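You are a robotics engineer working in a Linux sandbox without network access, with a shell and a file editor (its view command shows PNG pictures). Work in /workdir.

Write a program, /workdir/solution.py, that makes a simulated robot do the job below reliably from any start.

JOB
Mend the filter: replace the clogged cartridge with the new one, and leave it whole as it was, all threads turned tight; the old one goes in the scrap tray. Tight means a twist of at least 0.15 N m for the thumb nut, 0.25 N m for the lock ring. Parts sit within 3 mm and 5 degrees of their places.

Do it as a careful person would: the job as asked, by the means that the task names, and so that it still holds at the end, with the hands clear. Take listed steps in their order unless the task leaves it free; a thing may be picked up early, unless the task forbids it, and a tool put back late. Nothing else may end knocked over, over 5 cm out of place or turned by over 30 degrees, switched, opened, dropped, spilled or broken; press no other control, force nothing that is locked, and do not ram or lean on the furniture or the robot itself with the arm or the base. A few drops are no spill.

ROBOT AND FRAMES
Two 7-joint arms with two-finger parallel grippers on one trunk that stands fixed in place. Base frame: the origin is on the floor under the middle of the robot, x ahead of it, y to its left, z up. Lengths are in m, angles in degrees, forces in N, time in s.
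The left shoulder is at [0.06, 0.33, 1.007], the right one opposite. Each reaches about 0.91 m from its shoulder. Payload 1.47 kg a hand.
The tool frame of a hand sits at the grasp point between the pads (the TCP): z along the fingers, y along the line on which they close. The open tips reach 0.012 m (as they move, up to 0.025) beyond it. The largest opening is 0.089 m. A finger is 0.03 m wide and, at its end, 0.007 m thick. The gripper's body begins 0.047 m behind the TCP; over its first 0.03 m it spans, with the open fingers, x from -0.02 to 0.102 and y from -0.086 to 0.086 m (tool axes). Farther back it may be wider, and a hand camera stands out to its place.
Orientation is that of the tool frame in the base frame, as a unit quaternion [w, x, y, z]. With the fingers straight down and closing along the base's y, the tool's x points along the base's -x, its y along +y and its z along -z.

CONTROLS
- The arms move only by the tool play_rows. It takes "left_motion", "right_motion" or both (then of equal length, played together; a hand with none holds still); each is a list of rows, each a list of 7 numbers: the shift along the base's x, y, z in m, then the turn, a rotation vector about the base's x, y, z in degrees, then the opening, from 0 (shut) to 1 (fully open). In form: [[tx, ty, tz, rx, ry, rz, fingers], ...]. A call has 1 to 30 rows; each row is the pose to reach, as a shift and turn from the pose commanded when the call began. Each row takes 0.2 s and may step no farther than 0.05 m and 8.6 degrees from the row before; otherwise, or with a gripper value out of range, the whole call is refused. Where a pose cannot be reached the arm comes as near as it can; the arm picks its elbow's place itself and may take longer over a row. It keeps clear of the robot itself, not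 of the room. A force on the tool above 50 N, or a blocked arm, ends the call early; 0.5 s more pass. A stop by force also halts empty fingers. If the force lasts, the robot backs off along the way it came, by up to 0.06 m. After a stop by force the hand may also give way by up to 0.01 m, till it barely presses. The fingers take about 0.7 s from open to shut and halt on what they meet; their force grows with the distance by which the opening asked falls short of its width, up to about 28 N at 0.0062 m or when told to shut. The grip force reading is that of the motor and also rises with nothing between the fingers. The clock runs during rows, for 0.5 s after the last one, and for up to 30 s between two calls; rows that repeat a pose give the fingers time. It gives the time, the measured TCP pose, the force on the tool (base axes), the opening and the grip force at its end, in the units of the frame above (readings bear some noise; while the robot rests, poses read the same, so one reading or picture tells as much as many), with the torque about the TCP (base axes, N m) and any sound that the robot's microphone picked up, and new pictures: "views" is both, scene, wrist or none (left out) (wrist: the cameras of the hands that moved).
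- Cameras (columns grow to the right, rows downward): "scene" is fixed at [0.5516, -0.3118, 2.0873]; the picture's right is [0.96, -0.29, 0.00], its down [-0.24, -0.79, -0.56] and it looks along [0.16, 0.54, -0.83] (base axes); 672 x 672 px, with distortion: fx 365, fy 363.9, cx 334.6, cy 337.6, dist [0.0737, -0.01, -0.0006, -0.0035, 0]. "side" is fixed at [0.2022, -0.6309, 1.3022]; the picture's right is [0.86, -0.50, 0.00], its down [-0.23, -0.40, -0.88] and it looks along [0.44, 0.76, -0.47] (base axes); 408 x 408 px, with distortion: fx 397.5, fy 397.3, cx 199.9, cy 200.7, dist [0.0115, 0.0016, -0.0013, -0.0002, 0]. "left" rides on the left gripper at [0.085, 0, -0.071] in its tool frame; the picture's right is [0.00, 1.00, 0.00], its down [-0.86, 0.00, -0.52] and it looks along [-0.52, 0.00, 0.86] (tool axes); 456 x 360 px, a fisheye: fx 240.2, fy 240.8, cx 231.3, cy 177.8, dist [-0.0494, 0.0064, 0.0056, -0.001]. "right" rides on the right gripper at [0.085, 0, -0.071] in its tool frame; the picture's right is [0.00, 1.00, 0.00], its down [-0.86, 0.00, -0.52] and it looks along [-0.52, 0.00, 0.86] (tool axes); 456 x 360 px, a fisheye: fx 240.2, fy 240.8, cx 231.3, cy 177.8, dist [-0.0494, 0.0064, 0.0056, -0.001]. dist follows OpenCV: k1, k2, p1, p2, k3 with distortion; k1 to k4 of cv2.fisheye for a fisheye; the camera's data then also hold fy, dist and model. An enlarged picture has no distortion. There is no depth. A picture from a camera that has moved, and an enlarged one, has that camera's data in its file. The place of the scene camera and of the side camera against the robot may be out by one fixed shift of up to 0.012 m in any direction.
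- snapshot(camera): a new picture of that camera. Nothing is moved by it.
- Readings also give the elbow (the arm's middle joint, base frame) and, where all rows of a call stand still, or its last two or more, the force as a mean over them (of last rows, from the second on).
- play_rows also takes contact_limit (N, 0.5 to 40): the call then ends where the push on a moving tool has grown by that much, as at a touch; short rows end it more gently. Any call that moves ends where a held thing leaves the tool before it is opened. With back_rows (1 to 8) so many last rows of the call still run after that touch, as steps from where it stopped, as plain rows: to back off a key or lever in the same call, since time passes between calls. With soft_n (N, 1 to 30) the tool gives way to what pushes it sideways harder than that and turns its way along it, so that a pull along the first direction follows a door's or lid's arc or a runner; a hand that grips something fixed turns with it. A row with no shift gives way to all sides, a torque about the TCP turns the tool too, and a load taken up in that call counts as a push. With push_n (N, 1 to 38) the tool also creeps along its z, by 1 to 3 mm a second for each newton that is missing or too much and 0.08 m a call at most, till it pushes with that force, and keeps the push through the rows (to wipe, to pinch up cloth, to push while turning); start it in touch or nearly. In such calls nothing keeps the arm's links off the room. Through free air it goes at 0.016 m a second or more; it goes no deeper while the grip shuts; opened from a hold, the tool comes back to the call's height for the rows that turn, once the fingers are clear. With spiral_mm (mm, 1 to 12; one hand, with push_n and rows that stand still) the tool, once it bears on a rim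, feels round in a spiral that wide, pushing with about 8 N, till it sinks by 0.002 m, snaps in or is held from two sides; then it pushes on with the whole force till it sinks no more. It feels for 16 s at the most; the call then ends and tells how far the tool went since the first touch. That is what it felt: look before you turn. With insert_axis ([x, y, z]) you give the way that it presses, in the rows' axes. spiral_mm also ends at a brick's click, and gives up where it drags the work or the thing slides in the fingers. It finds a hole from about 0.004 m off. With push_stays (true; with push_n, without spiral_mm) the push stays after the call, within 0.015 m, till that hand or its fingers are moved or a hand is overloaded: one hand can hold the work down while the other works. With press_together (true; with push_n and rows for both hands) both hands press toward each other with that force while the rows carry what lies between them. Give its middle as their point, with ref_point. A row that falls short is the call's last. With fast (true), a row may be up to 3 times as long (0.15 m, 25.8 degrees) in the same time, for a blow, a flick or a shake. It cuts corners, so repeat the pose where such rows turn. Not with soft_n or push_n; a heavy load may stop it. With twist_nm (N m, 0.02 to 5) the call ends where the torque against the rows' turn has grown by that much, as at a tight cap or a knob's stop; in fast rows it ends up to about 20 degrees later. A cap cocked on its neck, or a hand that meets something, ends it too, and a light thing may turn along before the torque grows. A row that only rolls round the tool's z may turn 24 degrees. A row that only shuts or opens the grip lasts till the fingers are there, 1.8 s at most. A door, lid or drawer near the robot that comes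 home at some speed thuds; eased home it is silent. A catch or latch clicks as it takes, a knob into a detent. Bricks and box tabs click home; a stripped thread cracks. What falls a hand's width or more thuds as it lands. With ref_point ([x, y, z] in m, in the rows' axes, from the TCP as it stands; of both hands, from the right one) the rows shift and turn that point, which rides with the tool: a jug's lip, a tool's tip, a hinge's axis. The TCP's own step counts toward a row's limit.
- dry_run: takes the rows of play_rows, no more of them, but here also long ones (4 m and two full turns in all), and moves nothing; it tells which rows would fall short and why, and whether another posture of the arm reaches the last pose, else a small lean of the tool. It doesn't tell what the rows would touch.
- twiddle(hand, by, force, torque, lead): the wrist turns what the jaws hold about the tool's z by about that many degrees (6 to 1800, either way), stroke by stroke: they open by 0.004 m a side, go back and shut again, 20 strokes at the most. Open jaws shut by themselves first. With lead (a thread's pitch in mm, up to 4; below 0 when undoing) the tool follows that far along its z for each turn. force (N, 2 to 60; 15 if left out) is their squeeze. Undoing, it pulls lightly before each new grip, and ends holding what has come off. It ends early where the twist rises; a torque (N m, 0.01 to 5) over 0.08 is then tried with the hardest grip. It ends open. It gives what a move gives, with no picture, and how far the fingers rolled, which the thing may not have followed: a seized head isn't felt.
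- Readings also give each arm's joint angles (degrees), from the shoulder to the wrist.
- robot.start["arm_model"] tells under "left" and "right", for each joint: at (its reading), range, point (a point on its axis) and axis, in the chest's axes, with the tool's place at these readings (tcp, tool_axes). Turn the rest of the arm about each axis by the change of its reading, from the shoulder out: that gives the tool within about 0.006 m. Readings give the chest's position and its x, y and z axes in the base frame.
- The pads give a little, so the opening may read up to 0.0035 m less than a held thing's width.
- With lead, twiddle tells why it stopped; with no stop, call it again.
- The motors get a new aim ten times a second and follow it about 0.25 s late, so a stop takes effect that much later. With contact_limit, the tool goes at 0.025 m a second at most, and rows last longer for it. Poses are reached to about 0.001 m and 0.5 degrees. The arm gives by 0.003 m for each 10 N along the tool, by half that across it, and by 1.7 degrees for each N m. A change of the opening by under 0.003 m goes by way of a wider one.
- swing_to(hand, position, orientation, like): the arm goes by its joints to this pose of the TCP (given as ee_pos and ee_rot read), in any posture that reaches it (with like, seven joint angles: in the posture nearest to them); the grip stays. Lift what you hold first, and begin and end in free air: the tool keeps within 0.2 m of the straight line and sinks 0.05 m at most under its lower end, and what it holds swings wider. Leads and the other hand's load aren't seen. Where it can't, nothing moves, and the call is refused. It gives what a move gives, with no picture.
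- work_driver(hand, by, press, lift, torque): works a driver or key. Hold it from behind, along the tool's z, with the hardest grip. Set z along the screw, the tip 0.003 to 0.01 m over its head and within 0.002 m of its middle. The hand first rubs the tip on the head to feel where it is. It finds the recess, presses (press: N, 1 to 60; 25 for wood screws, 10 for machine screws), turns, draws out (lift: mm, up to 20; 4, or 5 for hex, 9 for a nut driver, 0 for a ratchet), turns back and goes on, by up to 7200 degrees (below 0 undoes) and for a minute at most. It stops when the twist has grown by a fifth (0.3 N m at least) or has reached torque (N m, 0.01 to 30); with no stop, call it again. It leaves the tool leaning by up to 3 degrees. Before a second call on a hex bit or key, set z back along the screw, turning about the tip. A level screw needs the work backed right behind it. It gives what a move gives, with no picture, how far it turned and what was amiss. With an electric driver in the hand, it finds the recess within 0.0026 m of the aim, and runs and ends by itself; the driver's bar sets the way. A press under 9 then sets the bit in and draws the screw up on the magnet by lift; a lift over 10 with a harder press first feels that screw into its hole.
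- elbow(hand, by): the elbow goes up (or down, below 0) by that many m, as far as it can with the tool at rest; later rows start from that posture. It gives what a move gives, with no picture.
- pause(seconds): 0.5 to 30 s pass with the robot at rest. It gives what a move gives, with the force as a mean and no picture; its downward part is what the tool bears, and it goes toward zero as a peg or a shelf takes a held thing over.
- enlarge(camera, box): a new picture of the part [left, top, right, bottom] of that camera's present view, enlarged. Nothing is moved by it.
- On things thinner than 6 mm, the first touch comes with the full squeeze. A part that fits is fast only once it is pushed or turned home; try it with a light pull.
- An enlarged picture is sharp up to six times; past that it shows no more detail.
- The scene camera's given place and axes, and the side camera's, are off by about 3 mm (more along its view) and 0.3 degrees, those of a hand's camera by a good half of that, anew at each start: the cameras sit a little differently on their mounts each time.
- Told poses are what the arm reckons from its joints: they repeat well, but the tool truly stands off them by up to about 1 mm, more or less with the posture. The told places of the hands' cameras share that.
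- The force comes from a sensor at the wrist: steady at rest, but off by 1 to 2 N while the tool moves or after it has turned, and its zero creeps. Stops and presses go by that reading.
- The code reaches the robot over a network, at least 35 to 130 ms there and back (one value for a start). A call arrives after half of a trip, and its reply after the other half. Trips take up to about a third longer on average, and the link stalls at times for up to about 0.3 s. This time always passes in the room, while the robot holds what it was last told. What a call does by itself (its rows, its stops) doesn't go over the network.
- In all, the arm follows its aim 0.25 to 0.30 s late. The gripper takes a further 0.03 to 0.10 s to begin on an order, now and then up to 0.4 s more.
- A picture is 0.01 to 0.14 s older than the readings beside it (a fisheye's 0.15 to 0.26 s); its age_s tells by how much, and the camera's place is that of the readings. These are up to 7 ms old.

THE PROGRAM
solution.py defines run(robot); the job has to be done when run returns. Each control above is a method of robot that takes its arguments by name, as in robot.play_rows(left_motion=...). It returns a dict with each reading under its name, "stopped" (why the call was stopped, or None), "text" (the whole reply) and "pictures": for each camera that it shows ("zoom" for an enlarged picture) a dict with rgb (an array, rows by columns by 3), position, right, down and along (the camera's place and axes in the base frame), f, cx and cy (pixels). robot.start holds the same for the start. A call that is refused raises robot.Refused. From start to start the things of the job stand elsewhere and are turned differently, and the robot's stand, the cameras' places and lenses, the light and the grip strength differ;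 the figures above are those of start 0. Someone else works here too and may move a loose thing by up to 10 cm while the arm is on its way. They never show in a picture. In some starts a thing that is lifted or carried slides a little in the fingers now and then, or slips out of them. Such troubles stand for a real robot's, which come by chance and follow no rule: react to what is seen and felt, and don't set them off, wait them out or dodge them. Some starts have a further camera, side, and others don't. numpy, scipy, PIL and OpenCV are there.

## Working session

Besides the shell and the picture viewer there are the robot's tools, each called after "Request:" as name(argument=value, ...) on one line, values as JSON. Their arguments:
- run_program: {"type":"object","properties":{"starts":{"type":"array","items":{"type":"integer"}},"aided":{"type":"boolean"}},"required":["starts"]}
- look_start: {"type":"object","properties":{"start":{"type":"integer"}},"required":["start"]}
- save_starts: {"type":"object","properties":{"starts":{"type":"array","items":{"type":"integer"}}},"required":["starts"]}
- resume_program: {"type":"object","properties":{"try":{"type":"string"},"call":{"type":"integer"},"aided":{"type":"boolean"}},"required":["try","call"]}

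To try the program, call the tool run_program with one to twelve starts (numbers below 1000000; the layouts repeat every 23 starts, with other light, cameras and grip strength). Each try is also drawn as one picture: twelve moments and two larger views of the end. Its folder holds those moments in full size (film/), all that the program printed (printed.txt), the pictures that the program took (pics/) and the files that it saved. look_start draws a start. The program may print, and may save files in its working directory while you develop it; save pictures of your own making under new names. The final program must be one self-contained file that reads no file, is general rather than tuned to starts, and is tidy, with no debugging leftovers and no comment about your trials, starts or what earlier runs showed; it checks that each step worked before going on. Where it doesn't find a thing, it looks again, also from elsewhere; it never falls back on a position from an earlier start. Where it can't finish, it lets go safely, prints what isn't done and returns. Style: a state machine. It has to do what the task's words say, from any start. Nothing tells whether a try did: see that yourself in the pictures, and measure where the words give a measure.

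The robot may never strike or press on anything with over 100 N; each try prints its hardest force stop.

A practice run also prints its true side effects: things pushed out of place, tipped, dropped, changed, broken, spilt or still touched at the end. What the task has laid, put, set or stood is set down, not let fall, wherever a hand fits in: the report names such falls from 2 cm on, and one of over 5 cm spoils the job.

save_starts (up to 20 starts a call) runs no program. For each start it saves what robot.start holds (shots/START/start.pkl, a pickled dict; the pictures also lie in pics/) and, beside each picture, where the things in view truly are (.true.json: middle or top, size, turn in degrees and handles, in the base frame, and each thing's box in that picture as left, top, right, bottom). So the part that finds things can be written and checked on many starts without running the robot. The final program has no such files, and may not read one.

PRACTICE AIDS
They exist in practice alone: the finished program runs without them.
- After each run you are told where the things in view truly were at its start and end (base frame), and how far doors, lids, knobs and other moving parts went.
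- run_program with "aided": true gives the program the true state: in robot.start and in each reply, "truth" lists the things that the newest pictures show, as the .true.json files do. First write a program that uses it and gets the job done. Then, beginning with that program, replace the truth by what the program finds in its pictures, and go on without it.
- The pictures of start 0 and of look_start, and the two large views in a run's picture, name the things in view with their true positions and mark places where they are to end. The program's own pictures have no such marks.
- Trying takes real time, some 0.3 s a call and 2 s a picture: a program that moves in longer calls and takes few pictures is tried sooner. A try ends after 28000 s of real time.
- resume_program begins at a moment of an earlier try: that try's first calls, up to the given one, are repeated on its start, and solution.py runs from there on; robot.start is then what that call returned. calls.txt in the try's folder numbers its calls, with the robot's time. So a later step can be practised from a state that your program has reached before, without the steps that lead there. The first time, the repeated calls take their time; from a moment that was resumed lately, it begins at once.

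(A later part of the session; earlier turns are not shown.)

View /workdir/v/a.jpg

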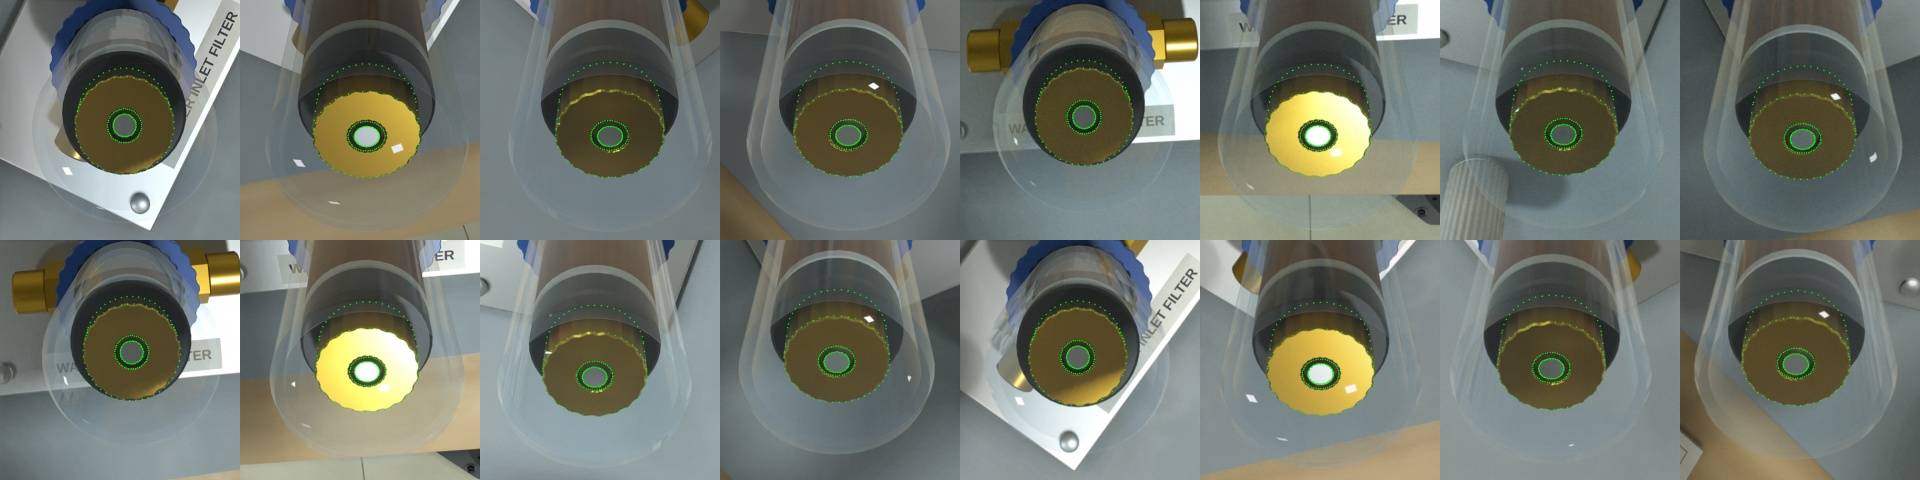

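```bash
cd /workdir; ls; ls dev runs
```

```text
dev
pics
runs
shots
solution.py
start0
v
dev:
data.py
e1.py
e2.py
e3.py
e4.py
e5.py
e6.py
e7.py
kin.py
lib0.py
mont.py
mounts.pkl
p1_base.py
p2_vision.py
t1.py
t2.py
t3.py

runs:
003_start21
004_start22
005_start22
006_start22
007_start22
008_start22
009_start22
010_start23
010_start24
010_start25
010_start26
010_start27
010_start28
010_start30
010_start32
010_start33
010_start39
010_start41
010_start44
```

```bash
cd /workdir; cat dev/p1_base.py dev/p2_vision.py
```

```text
"""Replace the cartridge of the washer inlet filter.

The lock ring is undone with a grip from the side; dome and ring, thumb nut and end disc are
parked on the bench; the clogged cartridge goes to the scrap tray; then the filter is built up
again round the new cartridge and both threads are tightened by the wrist's torque reading.
Everything is found with the hand cameras. Lengths are in metres and angles in degrees.
"""
from dataclasses import dataclass, replace
from functools import cached_property, lru_cache
from itertools import product

import cv2
import numpy as np
from scipy.optimize import least_squares
from scipy.spatial import cKDTree
from scipy.spatial.transform import Rotation

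UP = np.array([0.0, 0.0, 1.0])


@dataclass(frozen=True)
class Kind:
    """A round part: its size, its colour and how high its middle sits above the mat when fitted."""
    name: str
    radius: float
    length: float
    bore: float
    colour: str
    seat: float


RING = Kind("lock ring", 0.0290, 0.019, 0.0235, "blue", 0.0615)
DOME = Kind("dome", 0.0225, 0.111, 0.0, "clear", 0.1175)
NUT = Kind("thumb nut", 0.0122, 0.012, 0.0042, "brass", 0.155)
DISC = Kind("end disc", 0.0168, 0.010, 0.0050, "black", 0.144)
OLD = Kind("clogged cartridge", 0.0172, 0.072, 0.0088, "brown", 0.103)
NEW = replace(OLD, name="new cartridge", colour="white")
ROD = Kind("rod", 0.0029, 0.0, 0.0, "steel", 0.161)


@dataclass
class Part:
    """Where a round part is: its middle and the direction of its upper end."""
    kind: Kind
    centre: np.ndarray
    axis: np.ndarray
    score: float = 0.0

    @property
    def tilt(self):
        return np.degrees(np.arccos(np.clip(self.axis[2], -1, 1)))

    def point(self, along):
        """The point of the axis between the lower (-1) and the upper (+1) end."""
        return self.centre + self.axis * along * self.kind.length / 2


def unit(vector):
    return vector / np.linalg.norm(vector)


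def direction(heading):
    return np.array([np.cos(np.radians(heading)), np.sin(np.radians(heading)), 0.0])


def heading_of(vector):
    return np.degrees(np.arctan2(vector[1], vector[0]))


def wrap(angle):
    return (angle + 180) % 360 - 180


def at_height(point, z):
    return np.array([point[0], point[1], z])


def gap(a, b):
    """The distance of two points as seen from above."""
    return np.hypot(a[0] - b[0], a[1] - b[1])


def across(axis):
    """Two unit vectors at right angles to the axis and to each other."""
    first = unit(np.cross(axis, [1.0, 0.0, 0.0] if abs(axis[2]) > 0.7 else UP))
    return first, np.cross(axis, first)


# ---------------------------------------------------------------------------------------------
# Pictures and the fitting of round parts to their edges
# ---------------------------------------------------------------------------------------------

class Picture:
    """A hand camera's picture; mount holds the camera's shift and turn from its told place."""

    def __init__(self, data, mount):
        self.data = data
        self.rgb = np.asarray(data["rgb"], np.float32)
        self.remount(mount)

    def remount(self, mount):
        axes = np.array([self.data[key] for key in ("right", "down", "along")], float)
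        self.origin = np.array(self.data["position"], float) + mount[:3] @ axes
        self.axes = Rotation.from_rotvec(mount[3:]).as_matrix() @ axes

    def project(self, points):
        local = (np.asarray(points) - self.origin) @ self.axes.T
        flat = local[..., :2] / np.maximum(local[..., 2:], 1e-3)
        if self.data.get("model") == "fisheye":
            radius = np.linalg.norm(flat, axis=-1, keepdims=True) + 1e-12
            angle = np.arctan(radius)
            flat = flat / radius * angle * np.polyval([*self.data["dist"][::-1], 1], angle ** 2)
        return flat * [self.data["f"], self.data.get("fy", self.data["f"])] + [self.data["cx"], self.data["cy"]]

    def scale(self, point):
        """Pixels for a millimetre at that point."""
        side = across(unit(point - self.origin))
        return np.mean([np.linalg.norm(self.project(point + 0.001 * s) - self.project(point)) for s in side])

    def inside(self, pixels):
        height, width = self.rgb.shape[:2]
        return ((pixels > 2) & (pixels < [width - 3, height - 3])).all(axis=-1)

    def sample(self, image, points):
        """The values of an image of this picture's size at a 2-D array of points in the room."""
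        return cv2.remap(image, self.project(points).astype(np.float32), None, cv2.INTER_LINEAR)

    @cached_property
    def tones(self):
        """Warmth, greenness and brightness, on log scales, so that light shifts them evenly."""
        red, green, blue = np.log(cv2.GaussianBlur(self.rgb, (0, 0), 1.0) + 4).transpose(2, 0, 1)
        return np.dstack([red - blue, green - (red + blue) / 2, (red + green + blue) / 3])

    @cached_property
    def edges(self):
        """Edge points finer than a pixel, the angles of their normals and their strengths (0 to 1)."""
        red, green, blue = cv2.GaussianBlur(self.rgb, (0, 0), 1.2).transpose(2, 0, 1)
        light = (red + green + blue) / 3
        layers = np.dstack([light, 0.8 * (red - blue), 0.8 * (green - (red + blue) / 2)])
        gx, gy = (cv2.Sobel(layers, cv2.CV_32F, *order) / 8 for order in ((1, 0), (0, 1)))
        xx, xy, yy = (gx * gx).sum(2), (gx * gy).sum(2), (gy * gy).sum(2)
        angle = np.arctan2(2 * xy, xx - yy) / 2
        size = np.sqrt((xx + yy + np.hypot(xx - yy, 2 * xy)) / 2)
        normal = np.dstack([np.cos(angle), np.sin(angle)])
        grid = np.dstack(np.indices(size.shape)[::-1]).astype(np.float32)
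        ahead, behind = (cv2.remap(size, grid + s * normal, None, cv2.INTER_LINEAR) for s in (1, -1))
        noise = np.percentile(size, 30)
        keep = (size >= ahead) & (size > behind) & (size > 2.5 * noise)
        shift = (behind - ahead)[keep] / (2 * (ahead + behind - 2 * size)[keep])
        strength = size[keep] / (size[keep] + 2 * noise + 0.008 * light[keep])
        return grid[keep] + shift[:, None] * normal[keep], angle[keep], strength


class EdgeMatcher:
    """Finds the nearest edge of like direction in one picture; distances are in mm at the part."""

    def __init__(self, picture, near):
        self.picture = picture
        self.scale = picture.scale(near)
        self.pixels, angles, strengths = picture.edges
        self.tree = cKDTree(self.keys(self.pixels, angles, 1 - strengths))

    def keys(self, pixels, angles, weakness):
        columns = np.broadcast_arrays(pixels[..., 0] / self.scale, pixels[..., 1] / self.scale,
                                      np.cos(2 * angles), np.sin(2 * angles), 1.2 * weakness)
        return np.stack(columns, axis=-1)

    def normals(self, points, tangents):
        along = self.picture.project(points + 1e-4 * tangents) - self.picture.project(points)
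        return np.arctan2(along[:, 0], -along[:, 1])

    def agreement(self, points, angles, spread):
        """How well outline points (any array of them) lie on edges, each from 0 to 1."""
        distance, _ = self.tree.query(self.keys(self.picture.project(points), angles, 0.0),
                                      distance_upper_bound=3 * spread)
        return np.exp(-0.5 * (distance / spread) ** 2)

    def pairs(self, points, tangents, spread):
        """For each outline point: the edge point, the outline's normal and the pair's weight."""
        pixels, angles = self.picture.project(points), self.normals(points, tangents)
        distance, index = self.tree.query(self.keys(pixels, angles, 0.0))
        normal = np.stack([np.cos(angles), np.sin(angles)], axis=1)
        miss = ((self.pixels[index] - pixels) * normal).sum(1) / self.scale
        weight = np.exp(-0.5 * (miss / spread) ** 2 - 0.5 * (distance / (spread + 0.6)) ** 2)
        return self.pixels[index], normal, weight * self.picture.inside(pixels)


def outline(part, eye):
    """Points and tangents of the rims and flanks of a part that are seen from the eye."""
    kind, (first, second) = part.kind, across(part.axis)
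    turns = np.linspace(0, 2 * np.pi, 48, endpoint=False)[:, None]
    outward = np.cos(turns) * first + np.sin(turns) * second
    round_about = np.cross(part.axis, outward)
    sight = eye - part.centre
    points, tangents = [], []
    for end in (1, -1):
        facing = end * sight @ part.axis > kind.length / 2
        seen = np.ones(len(turns), bool) if facing else outward @ sight > kind.radius
        points.append(part.point(end) + kind.radius * outward[seen])
        tangents.append(round_about[seen])
        if facing and kind.bore:
            points.append(part.point(end) + kind.bore * outward)
            tangents.append(round_about)
    sideways = sight - (sight @ part.axis) * part.axis
    cosine = kind.radius / np.linalg.norm(sideways)
    if cosine < 0.8 and kind.length:
        steps = np.linspace(-0.9, 0.9, int(kind.length / 0.003))[:, None]
        for side in (1, -1):
            flank = cosine * unit(sideways) + side * np.sqrt(1 - cosine ** 2) * np.cross(part.axis, unit(sideways))
            points.append(part.point(steps) + kind.radius * flank)
            tangents.append(np.tile(part.axis, (len(steps), 1)))
    return np.vstack(points), np.vstack(tangents)


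def polish(part, matchers, shifts, turns=()):
    """Pull a part's outline onto the edges.

    Each of shifts (m) and turns (rotation vectors, degrees) is a way in which the part may differ
    from the given pose, with the length of that difference which would be no surprise.
    """
    ways = np.array([[*s, 0, 0, 0] for s in shifts] + [[0, 0, 0, *np.radians(t)] for t in turns], float)

    def moved(amounts):
        change = amounts @ ways
        return Part(part.kind, part.centre + change[:3], Rotation.from_rotvec(change[3:]).apply(part.axis))

    amounts = np.zeros(len(ways))
    for spread in (1.5, 1.2, 1.0, 0.8, 0.6, 0.5, 0.4, 0.35, 0.35, 0.35):
        now = moved(amounts)
        lhs, rhs = np.eye(len(ways)), -amounts
        for matcher in matchers:
            points, tangents = outline(now, matcher.picture.origin)
            targets, normals, weights = matcher.pairs(points, tangents, spread)
            pixels = matcher.picture.project(points)
            nudged = points + 0.01 * (ways[:, None, :3] + np.cross(ways[:, None, 3:], points - now.centre))
            slopes = ((matcher.picture.project(nudged) - pixels) * normals).sum(2) / (0.01 * matcher.scale)
            misses = ((targets - pixels) * normals).sum(1) / matcher.scale
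            lhs = lhs + 2 * (slopes * weights) @ slopes.T
            rhs = rhs + 2 * (slopes * weights) @ misses
        amounts = amounts + np.linalg.solve(lhs, rhs)
    result = moved(amounts)
    result.score = np.mean([m.pairs(*outline(result, m.picture.origin), 0.4)[2].mean() for m in matchers])
    return result


def scan(guesses, matcher, offsets, keep=4):
    """The best few of the guessed poses, each tried at all the offsets."""
    ranked = []
    for guess in guesses:
        points, tangents = (a[::2] for a in outline(guess, matcher.picture.origin))
        scores = matcher.agreement(points + offsets[:, None], matcher.normals(points, tangents), 1.2).mean(1)
        for _ in range(keep):
            best = np.argmax(scores)
            ranked.append(Part(guess.kind, guess.centre + offsets[best], guess.axis, scores[best]))
            scores[np.linalg.norm(offsets - offsets[best], axis=1) < 0.003] = 0
    return sorted(ranked, key=lambda part: -part.score)[:keep]


def lattice(first, second, reach, step=0.0015):
    """Offsets in the plane of two unit vectors, out to the reach."""
    marks = np.arange(-int(reach / step), int(reach / step) + 1) * step
    return np.array([a * first + b * second for a, b in product(marks, marks) if np.hypot(a, b) <= reach])
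```

```bash
cd /workdir; cat dev/lib0.py dev/e7.py dev/t3.py dev/data.py dev/kin.py
```

```text
import numpy as np, cv2, time, pickle
from scipy.spatial.transform import Rotation as Rot
np.set_printoptions(precision=4,suppress=True,linewidth=200)
OPEN=0.089
def q2R(q): return Rot.from_quat([q[1],q[2],q[3],q[0]]).as_matrix()
def R2q(R):
    x,y,z,w=Rot.from_matrix(R).as_quat(); return [float(w),float(x),float(y),float(z)]
def toolR(head,pitch,up=True):
    h=np.radians(head);a=np.radians(pitch)
    z=np.array([np.cos(h)*np.cos(a),np.sin(h)*np.cos(a),-np.sin(a)])
    x=np.array([np.cos(h)*np.sin(a),np.sin(h)*np.sin(a),np.cos(a)])*(1 if up else -1)
    return np.column_stack([x,np.cross(z,x),z])
def down(cam): return toolR(cam,90)
class H:
    def __init__(s,robot,name='left',g=None):
        s.robot=robot;s.n=name;s.r=robot.start;s.g=g if g is not None else min(1,s.w/OPEN)
    p=property(lambda s:np.array(s.r[s.n+'_ee_pos']))
    R=property(lambda s:q2R(s.r[s.n+'_ee_rot']))
    F=property(lambda s:np.array(s.r[s.n+'_contact_force']))
    T=property(lambda s:np.array(s.r[s.n+'_wrist_torque']))
    w=property(lambda s:s.r[s.n+'_gripper_width'])
    q=property(lambda s:np.array(s.r[s.n+'_joint angles']))
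    def log(s,tag=''):
        R=s.R
        print(f"{tag} t={s.r['t']} p={s.p} z={R[:,2].round(3)} yaw={np.degrees(np.arctan2(-R[0,1],R[1,1])):.1f} F={s.F} T={s.T} w={s.w} ff={s.r[s.n+'_finger_force']} q={s.q.round(0)} stop={s.r['stopped']}")
        extra=[l for l in s.r['text'].split('\n') if not l.startswith(('left_','right_','t:','chest'))]
        if extra: print('     >>',' | '.join(extra))
    def rows(s,rows,**k):
        s.r=s.robot.play_rows(**{s.n+'_motion':[[float(v) for v in r] for r in rows]},**k); s.g=rows[-1][6]; return s.r
    def rel(s,d=(0,0,0),rv=(0,0,0),g=None,step=0.04,ang=8,hold=0,**k):
        d=np.array(d,float);rv=np.array(rv,float); g=s.g if g is None else g
        n=max(1,int(np.ceil(max(np.linalg.norm(d)/step,np.linalg.norm(rv)/ang))))
        if n+hold>30:
            s.rel(d/2,rv/2,g,step,ang,0,**k)
            if s.r['stopped']: return s.r
            return s.rel(d/2,rv/2,g,step,ang,hold,**k)
        return s.rows([[*(d*min(i,n)/n),*(rv*min(i,n)/n),g] for i in range(1,n+1+hold)],**k)
    def to(s,p,R=None,**k):
        rv=np.zeros(3) if R is None else np.degrees(Rot.from_matrix(R@s.R.T).as_rotvec())
        return s.rel(np.array(p)-s.p,rv,**k)
    def grip(s,w,**k): return s.rows([[0,0,0,0,0,0,min(1,w/OPEN)]]*3,**k)
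    def swing(s,p,R,like=None):
        k={} if like is None else {'like':list(like)}
        s.r=s.robot.swing_to(hand=s.n,position=[float(v) for v in p],orientation=R2q(R),**k)
    def call(s,f,**k):
        s.r=getattr(s.robot,f)(**k); return s.r
def truth(r): return {t['name']:t for t in r['truth']}
def show(r,names):
    T=truth(r)
    for n in names:
        if n in T: print('     TRUE',n,T[n].get('centre'),T[n]['yaw'],T[n].get('tilt'))
def project(c,P):
    d=np.atleast_2d(P)-c['position']; X=np.stack([d@c['right'],d@c['down'],d@c['along']],1)
    x=X[:,:2]/X[:,2:]; r=np.linalg.norm(x,axis=1,keepdims=True)+1e-12
    if c.get('model')=='fisheye':
        th=np.arctan(r);k=c['dist']; x=x/r*th*(1+k[0]*th**2+k[1]*th**4+k[2]*th**6+k[3]*th**8)
    elif c.get('model')=='radial':
        k=c['dist']; x=x*(1+k[0]*r**2+k[1]*r**4)
    return x*[c['f'],c.get('fy',c['f'])]+[c['cx'],c['cy']]
def zoom(robot,cam,c,P,half,name=None):
    u,v=project(c,P)[0]; h,w=c['rgb'].shape[:2]
    hx=half*w/h
    u=np.clip(u,hx,w-hx);v=np.clip(v,half,h-half)
    r=robot.enlarge(camera=cam,box=[int(u-hx),int(v-half),int(u+hx),int(v+half)])
    z=r['pictures']['zoom']
    if name: cv2.imwrite(name+'.png',z['rgb'][...,::-1])
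    return z
class C(H):
    def __init__(s,*a,**k):
        super().__init__(*a,**k); s.cp,s.cR=s.p,s.R
    def go(s,p,R=None,**k):
        R=s.cR if R is None else R; p=np.array(p,float)
        s.rel(p-s.cp,np.degrees(Rot.from_matrix(R@s.cR.T).as_rotvec()),**k)
        if s.r['stopped'] or np.linalg.norm(s.p-p)>0.003: s.cp,s.cR=s.p,s.R
        else: s.cp,s.cR=p,R
    def sw(s,p,R,like):
        s.swing(p,R,like); s.cp,s.cR=np.array(p,float),R
def view(robot,L,P,half):
    c=dict(robot.start['pictures']['left']); R=L.R
    c['position']=L.p+R@[0.085,0,-0.071]; c['right']=R[:,1]; c['down']=R@[-0.8565,0,-0.516]; c['along']=R@[-0.516,0,0.8565]
    u,v=project(c,P)[0]
    r=robot.enlarge(camera='left',box=[int(u-half),int(v-half),int(u+half),int(v+half)])
    return r
def run(robot):
    t0=time.time(); D=[]
    def keep(tag,r,L):
        for n,c in r['pictures'].items(): D.append(dict(tag=tag,cam=c,p=L.p,R=L.R,truth=r.get('truth')))
    Rr=C(robot,'right'); Rr.go([0.30,-0.42,1.15]); L=C(robot); L.r=Rr.r
    L.sw([0.53,0.18,1.12],toolR(0,60),[15,-20,0,100,0,50,15]); L.log('over')
    r=robot.snapshot(camera='left'); keep('over',r,L); T=truth(r)
    for n in T:
        if n in('filter board','filter leaflet'): print('LAY',n,T[n])
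    F=np.array(T['filter head']['centre'])*[1,1,0]; h=np.degrees(np.arctan2(F[1]-0.33,F[0]-0.06))
    for c,p in [(h,60),(h,90),(h+110,90),(h-110,90)]:
        if c<h-50: L.go(L.cp,down(h),ang=8.5)
        L.go(F+[0,0,0.955],toolR(c,p),ang=8.5); keep('cal',view(robot,L,F+[0,0,0.905],45),L)
    L.go(F+[0,0,0.955],down(h),g=0,ang=8.5); L.go(F+[0,0,0.94],contact_limit=3,step=0.002); L.log('touch')
    L.go(F+[0,0,0.99],g=0.7)
    if T['new cartridge']['tilt']<5:
      for i in range(3):
        N=np.array(T['new cartridge']['centre']); z0=N[2]+0.025; N[2]=0; R=toolR(np.degrees(np.arctan2(N[1]-0.33,N[0]-0.06)),60)
        L.go(N+[0,0,L.cp[2]],R)
        for z in (0.87,0.845):
            L.go(N+[0,0,z],R,views='wrist'); keep('near',L.r,L); T=truth(L.r); N2=np.array(T['new cartridge']['centre'])*[1,1,0]
            if np.linalg.norm(N2-N)>0.003: print('MOVED',i,z,N,N2); N=N2; L.go(N+[0,0,z],R)
        keep('nearz',view(robot,L,N+[0,0,0.81],70),L)
        L.go(N+[0,0,z0],R,contact_limit=5); L.grip(0)
        out=[]
        for P in [N+[0,0,0.98],N+[-0.1,0,0.98],N+[0,0,0.98],N+[0,0,z0+0.012]]:
            L.go(P,R,step=0.03,views='wrist'); T=truth(L.r); t=T.get('new cartridge')
            out.append(f"{((np.array(t['centre'])-L.p)*1000).round().astype(int)} {t['tilt']} {L.w*1000:.0f}" if t else 'unseen')
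            if L.r['stopped'] or L.w<0.02: L.log('LOST'); break
        print(i,' | '.join(out))
        if L.w<0.02: break
        keep('held',view(robot,L,L.p,80),L)
        L.go(N+[0,0,z0-0.005],step=0.003,contact_limit=3); L.grip(0.06); L.go(N+[0,0,0.9],views='wrist'); T=truth(L.r)
        if T['new cartridge']['tilt']>5: break
    pickle.dump(D,open('data.pkl','wb'))
    print('real',time.time()-t0)
exec(open('p1_base.py').read()+open('p2_vision.py').read())
from data import *; from mont import mont
import time
np.set_printoptions(precision=2,suppress=True,linewidth=200)
X,Y=np.eye(3)[:2]
def draw(pic,parts,col=(0,255,0)):
    im=pic.rgb[...,::-1].astype(np.uint8).copy()
    for part in parts:
        for u,v in pic.project(outline(part,pic.origin)[0]): cv2.circle(im,(int(u*4+.5),int(v*4+.5)),4,col,-1,shift=2)
    return im
def calibrate(pics,tips):
    pix=[p.project(t) for p,t in zip(pics,tips)]; sc=[p.scale(t) for p,t in zip(pics,tips)]; z=tips[0][2]
    def res(v):
        out=[v[2:5]/0.002,v[5:]/np.radians(0.2)]
        for p,u,s in zip(pics,pix,sc):
            p.remount(v[2:]); out.append((p.project([v[0],v[1],z])-u)/s/0.15)
        return np.concatenate(out)
    r=least_squares(res,np.r_[np.mean(tips,0)[:2],np.zeros(6)],x_scale=0.001); return r.x,res(r.x)[6:]*0.15
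if __name__=='__main__':
  D=load('010_*'); ims=[]; M={}
  for k,d in D.items():
    T={t['name']:t for t in d[0]['truth']}; F=np.array(T['filter head']['centre'])*[1,1,0]
    pics=[Picture(e['cam'],np.zeros(6)) for e in d if e['tag']=='cal']; tips=[]; sc=[]; t0=time.time()
    for p in pics:
        g=Part(NUT,F+[0,0,.904],UP); m=EdgeMatcher(p,g.centre)
        c=max((polish(h,[m],[.003*X,.003*Y,.003*UP]) for h in scan([g],m,lattice(X,Y,.012))),key=lambda q:q.score)
        top=c.point(1); top=top+(top-p.origin)*(0.910-top[2])/(top-p.origin)[2]
        r=polish(Part(ROD,top,UP),[m],[.0005*X,.0005*Y]); tips.append(r.centre); sc+=[c.score,r.score,1000*np.linalg.norm(r.centre-top)]
        if len(ims)<16: ims.append(draw(p,[c,r]))
    v,res=calibrate(pics,tips); M[k]=v
    print(k[-2:],'tip err',(v[:2]-F[:2])*1000,'mount',v[2:5]*1000,np.degrees(v[5:]),'rms',res.std().round(2),np.array(sc),round(time.time()-t0,1))
  pickle.dump(M,open('mounts.pkl','wb'))
  mont(ims,'/workdir/v/a.jpg',8,240)
import pickle,glob,sys
sys.path.insert(0,'/workdir/dev')
def load(pat):
    return {f.split('/')[-2]:pickle.load(open(f,'rb')) for f in sorted(glob.glob('/workdir/runs/'+pat+'/data.pkl'))}
import numpy as np
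from scipy.spatial.transform import Rotation as Rot
class Arm:
    def __init__(s,m,chest):
        s.at=np.radians(m['at']); s.rng=np.radians(m['range']); s.p=np.array(m['point'])+chest; s.a=np.array(m['axis']); s.a/=np.linalg.norm(s.a,axis=1)[:,None]
        s.tcp=np.array(m['tcp'])+chest; s.R=Rot.from_matrix(np.array(m['tool_axes']).T).as_matrix()
    def fk(s,q):
        R=np.eye(3); t=np.zeros(3); P=[];A=[]
        for i in range(7):
            P.append(R@s.p[i]+t); A.append(R@s.a[i])
            Ri=Rot.from_rotvec(s.a[i]*(q[i]-s.at[i])).as_matrix()
            t=t+R@(s.p[i]-Ri@s.p[i]); R=R@Ri
        return R@s.tcp+t,R@s.R,np.array(P),np.array(A)
    def ik(s,p,R,q,n=60):
        q=q.copy()
        for _ in range(n):
            x,Q,P,A=s.fk(q)
            e=np.r_[p-x,0.3*Rot.from_matrix(R@Q.T).as_rotvec()]
            if np.abs(e).max()<2e-4: return q,True
            J=np.vstack([np.cross(A,x-P).T,0.3*A.T])
            dq=J.T@np.linalg.solve(J@J.T+1e-4*np.eye(6),e)
            dq*=min(1,0.3/np.abs(dq).max())
            q=np.clip(q+dq,s.rng[:,0],s.rng[:,1])
        return q,False
def toolR(head,pitch,up=True):
    h=np.radians(head);a=np.radians(pitch)
    z=np.array([np.cos(h)*np.cos(a),np.sin(h)*np.cos(a),-np.sin(a)])
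    x=np.array([np.cos(h)*np.sin(a),np.sin(h)*np.sin(a),np.cos(a)])*(1 if up else -1)
    return np.column_stack([x,np.cross(z,x),z])
```

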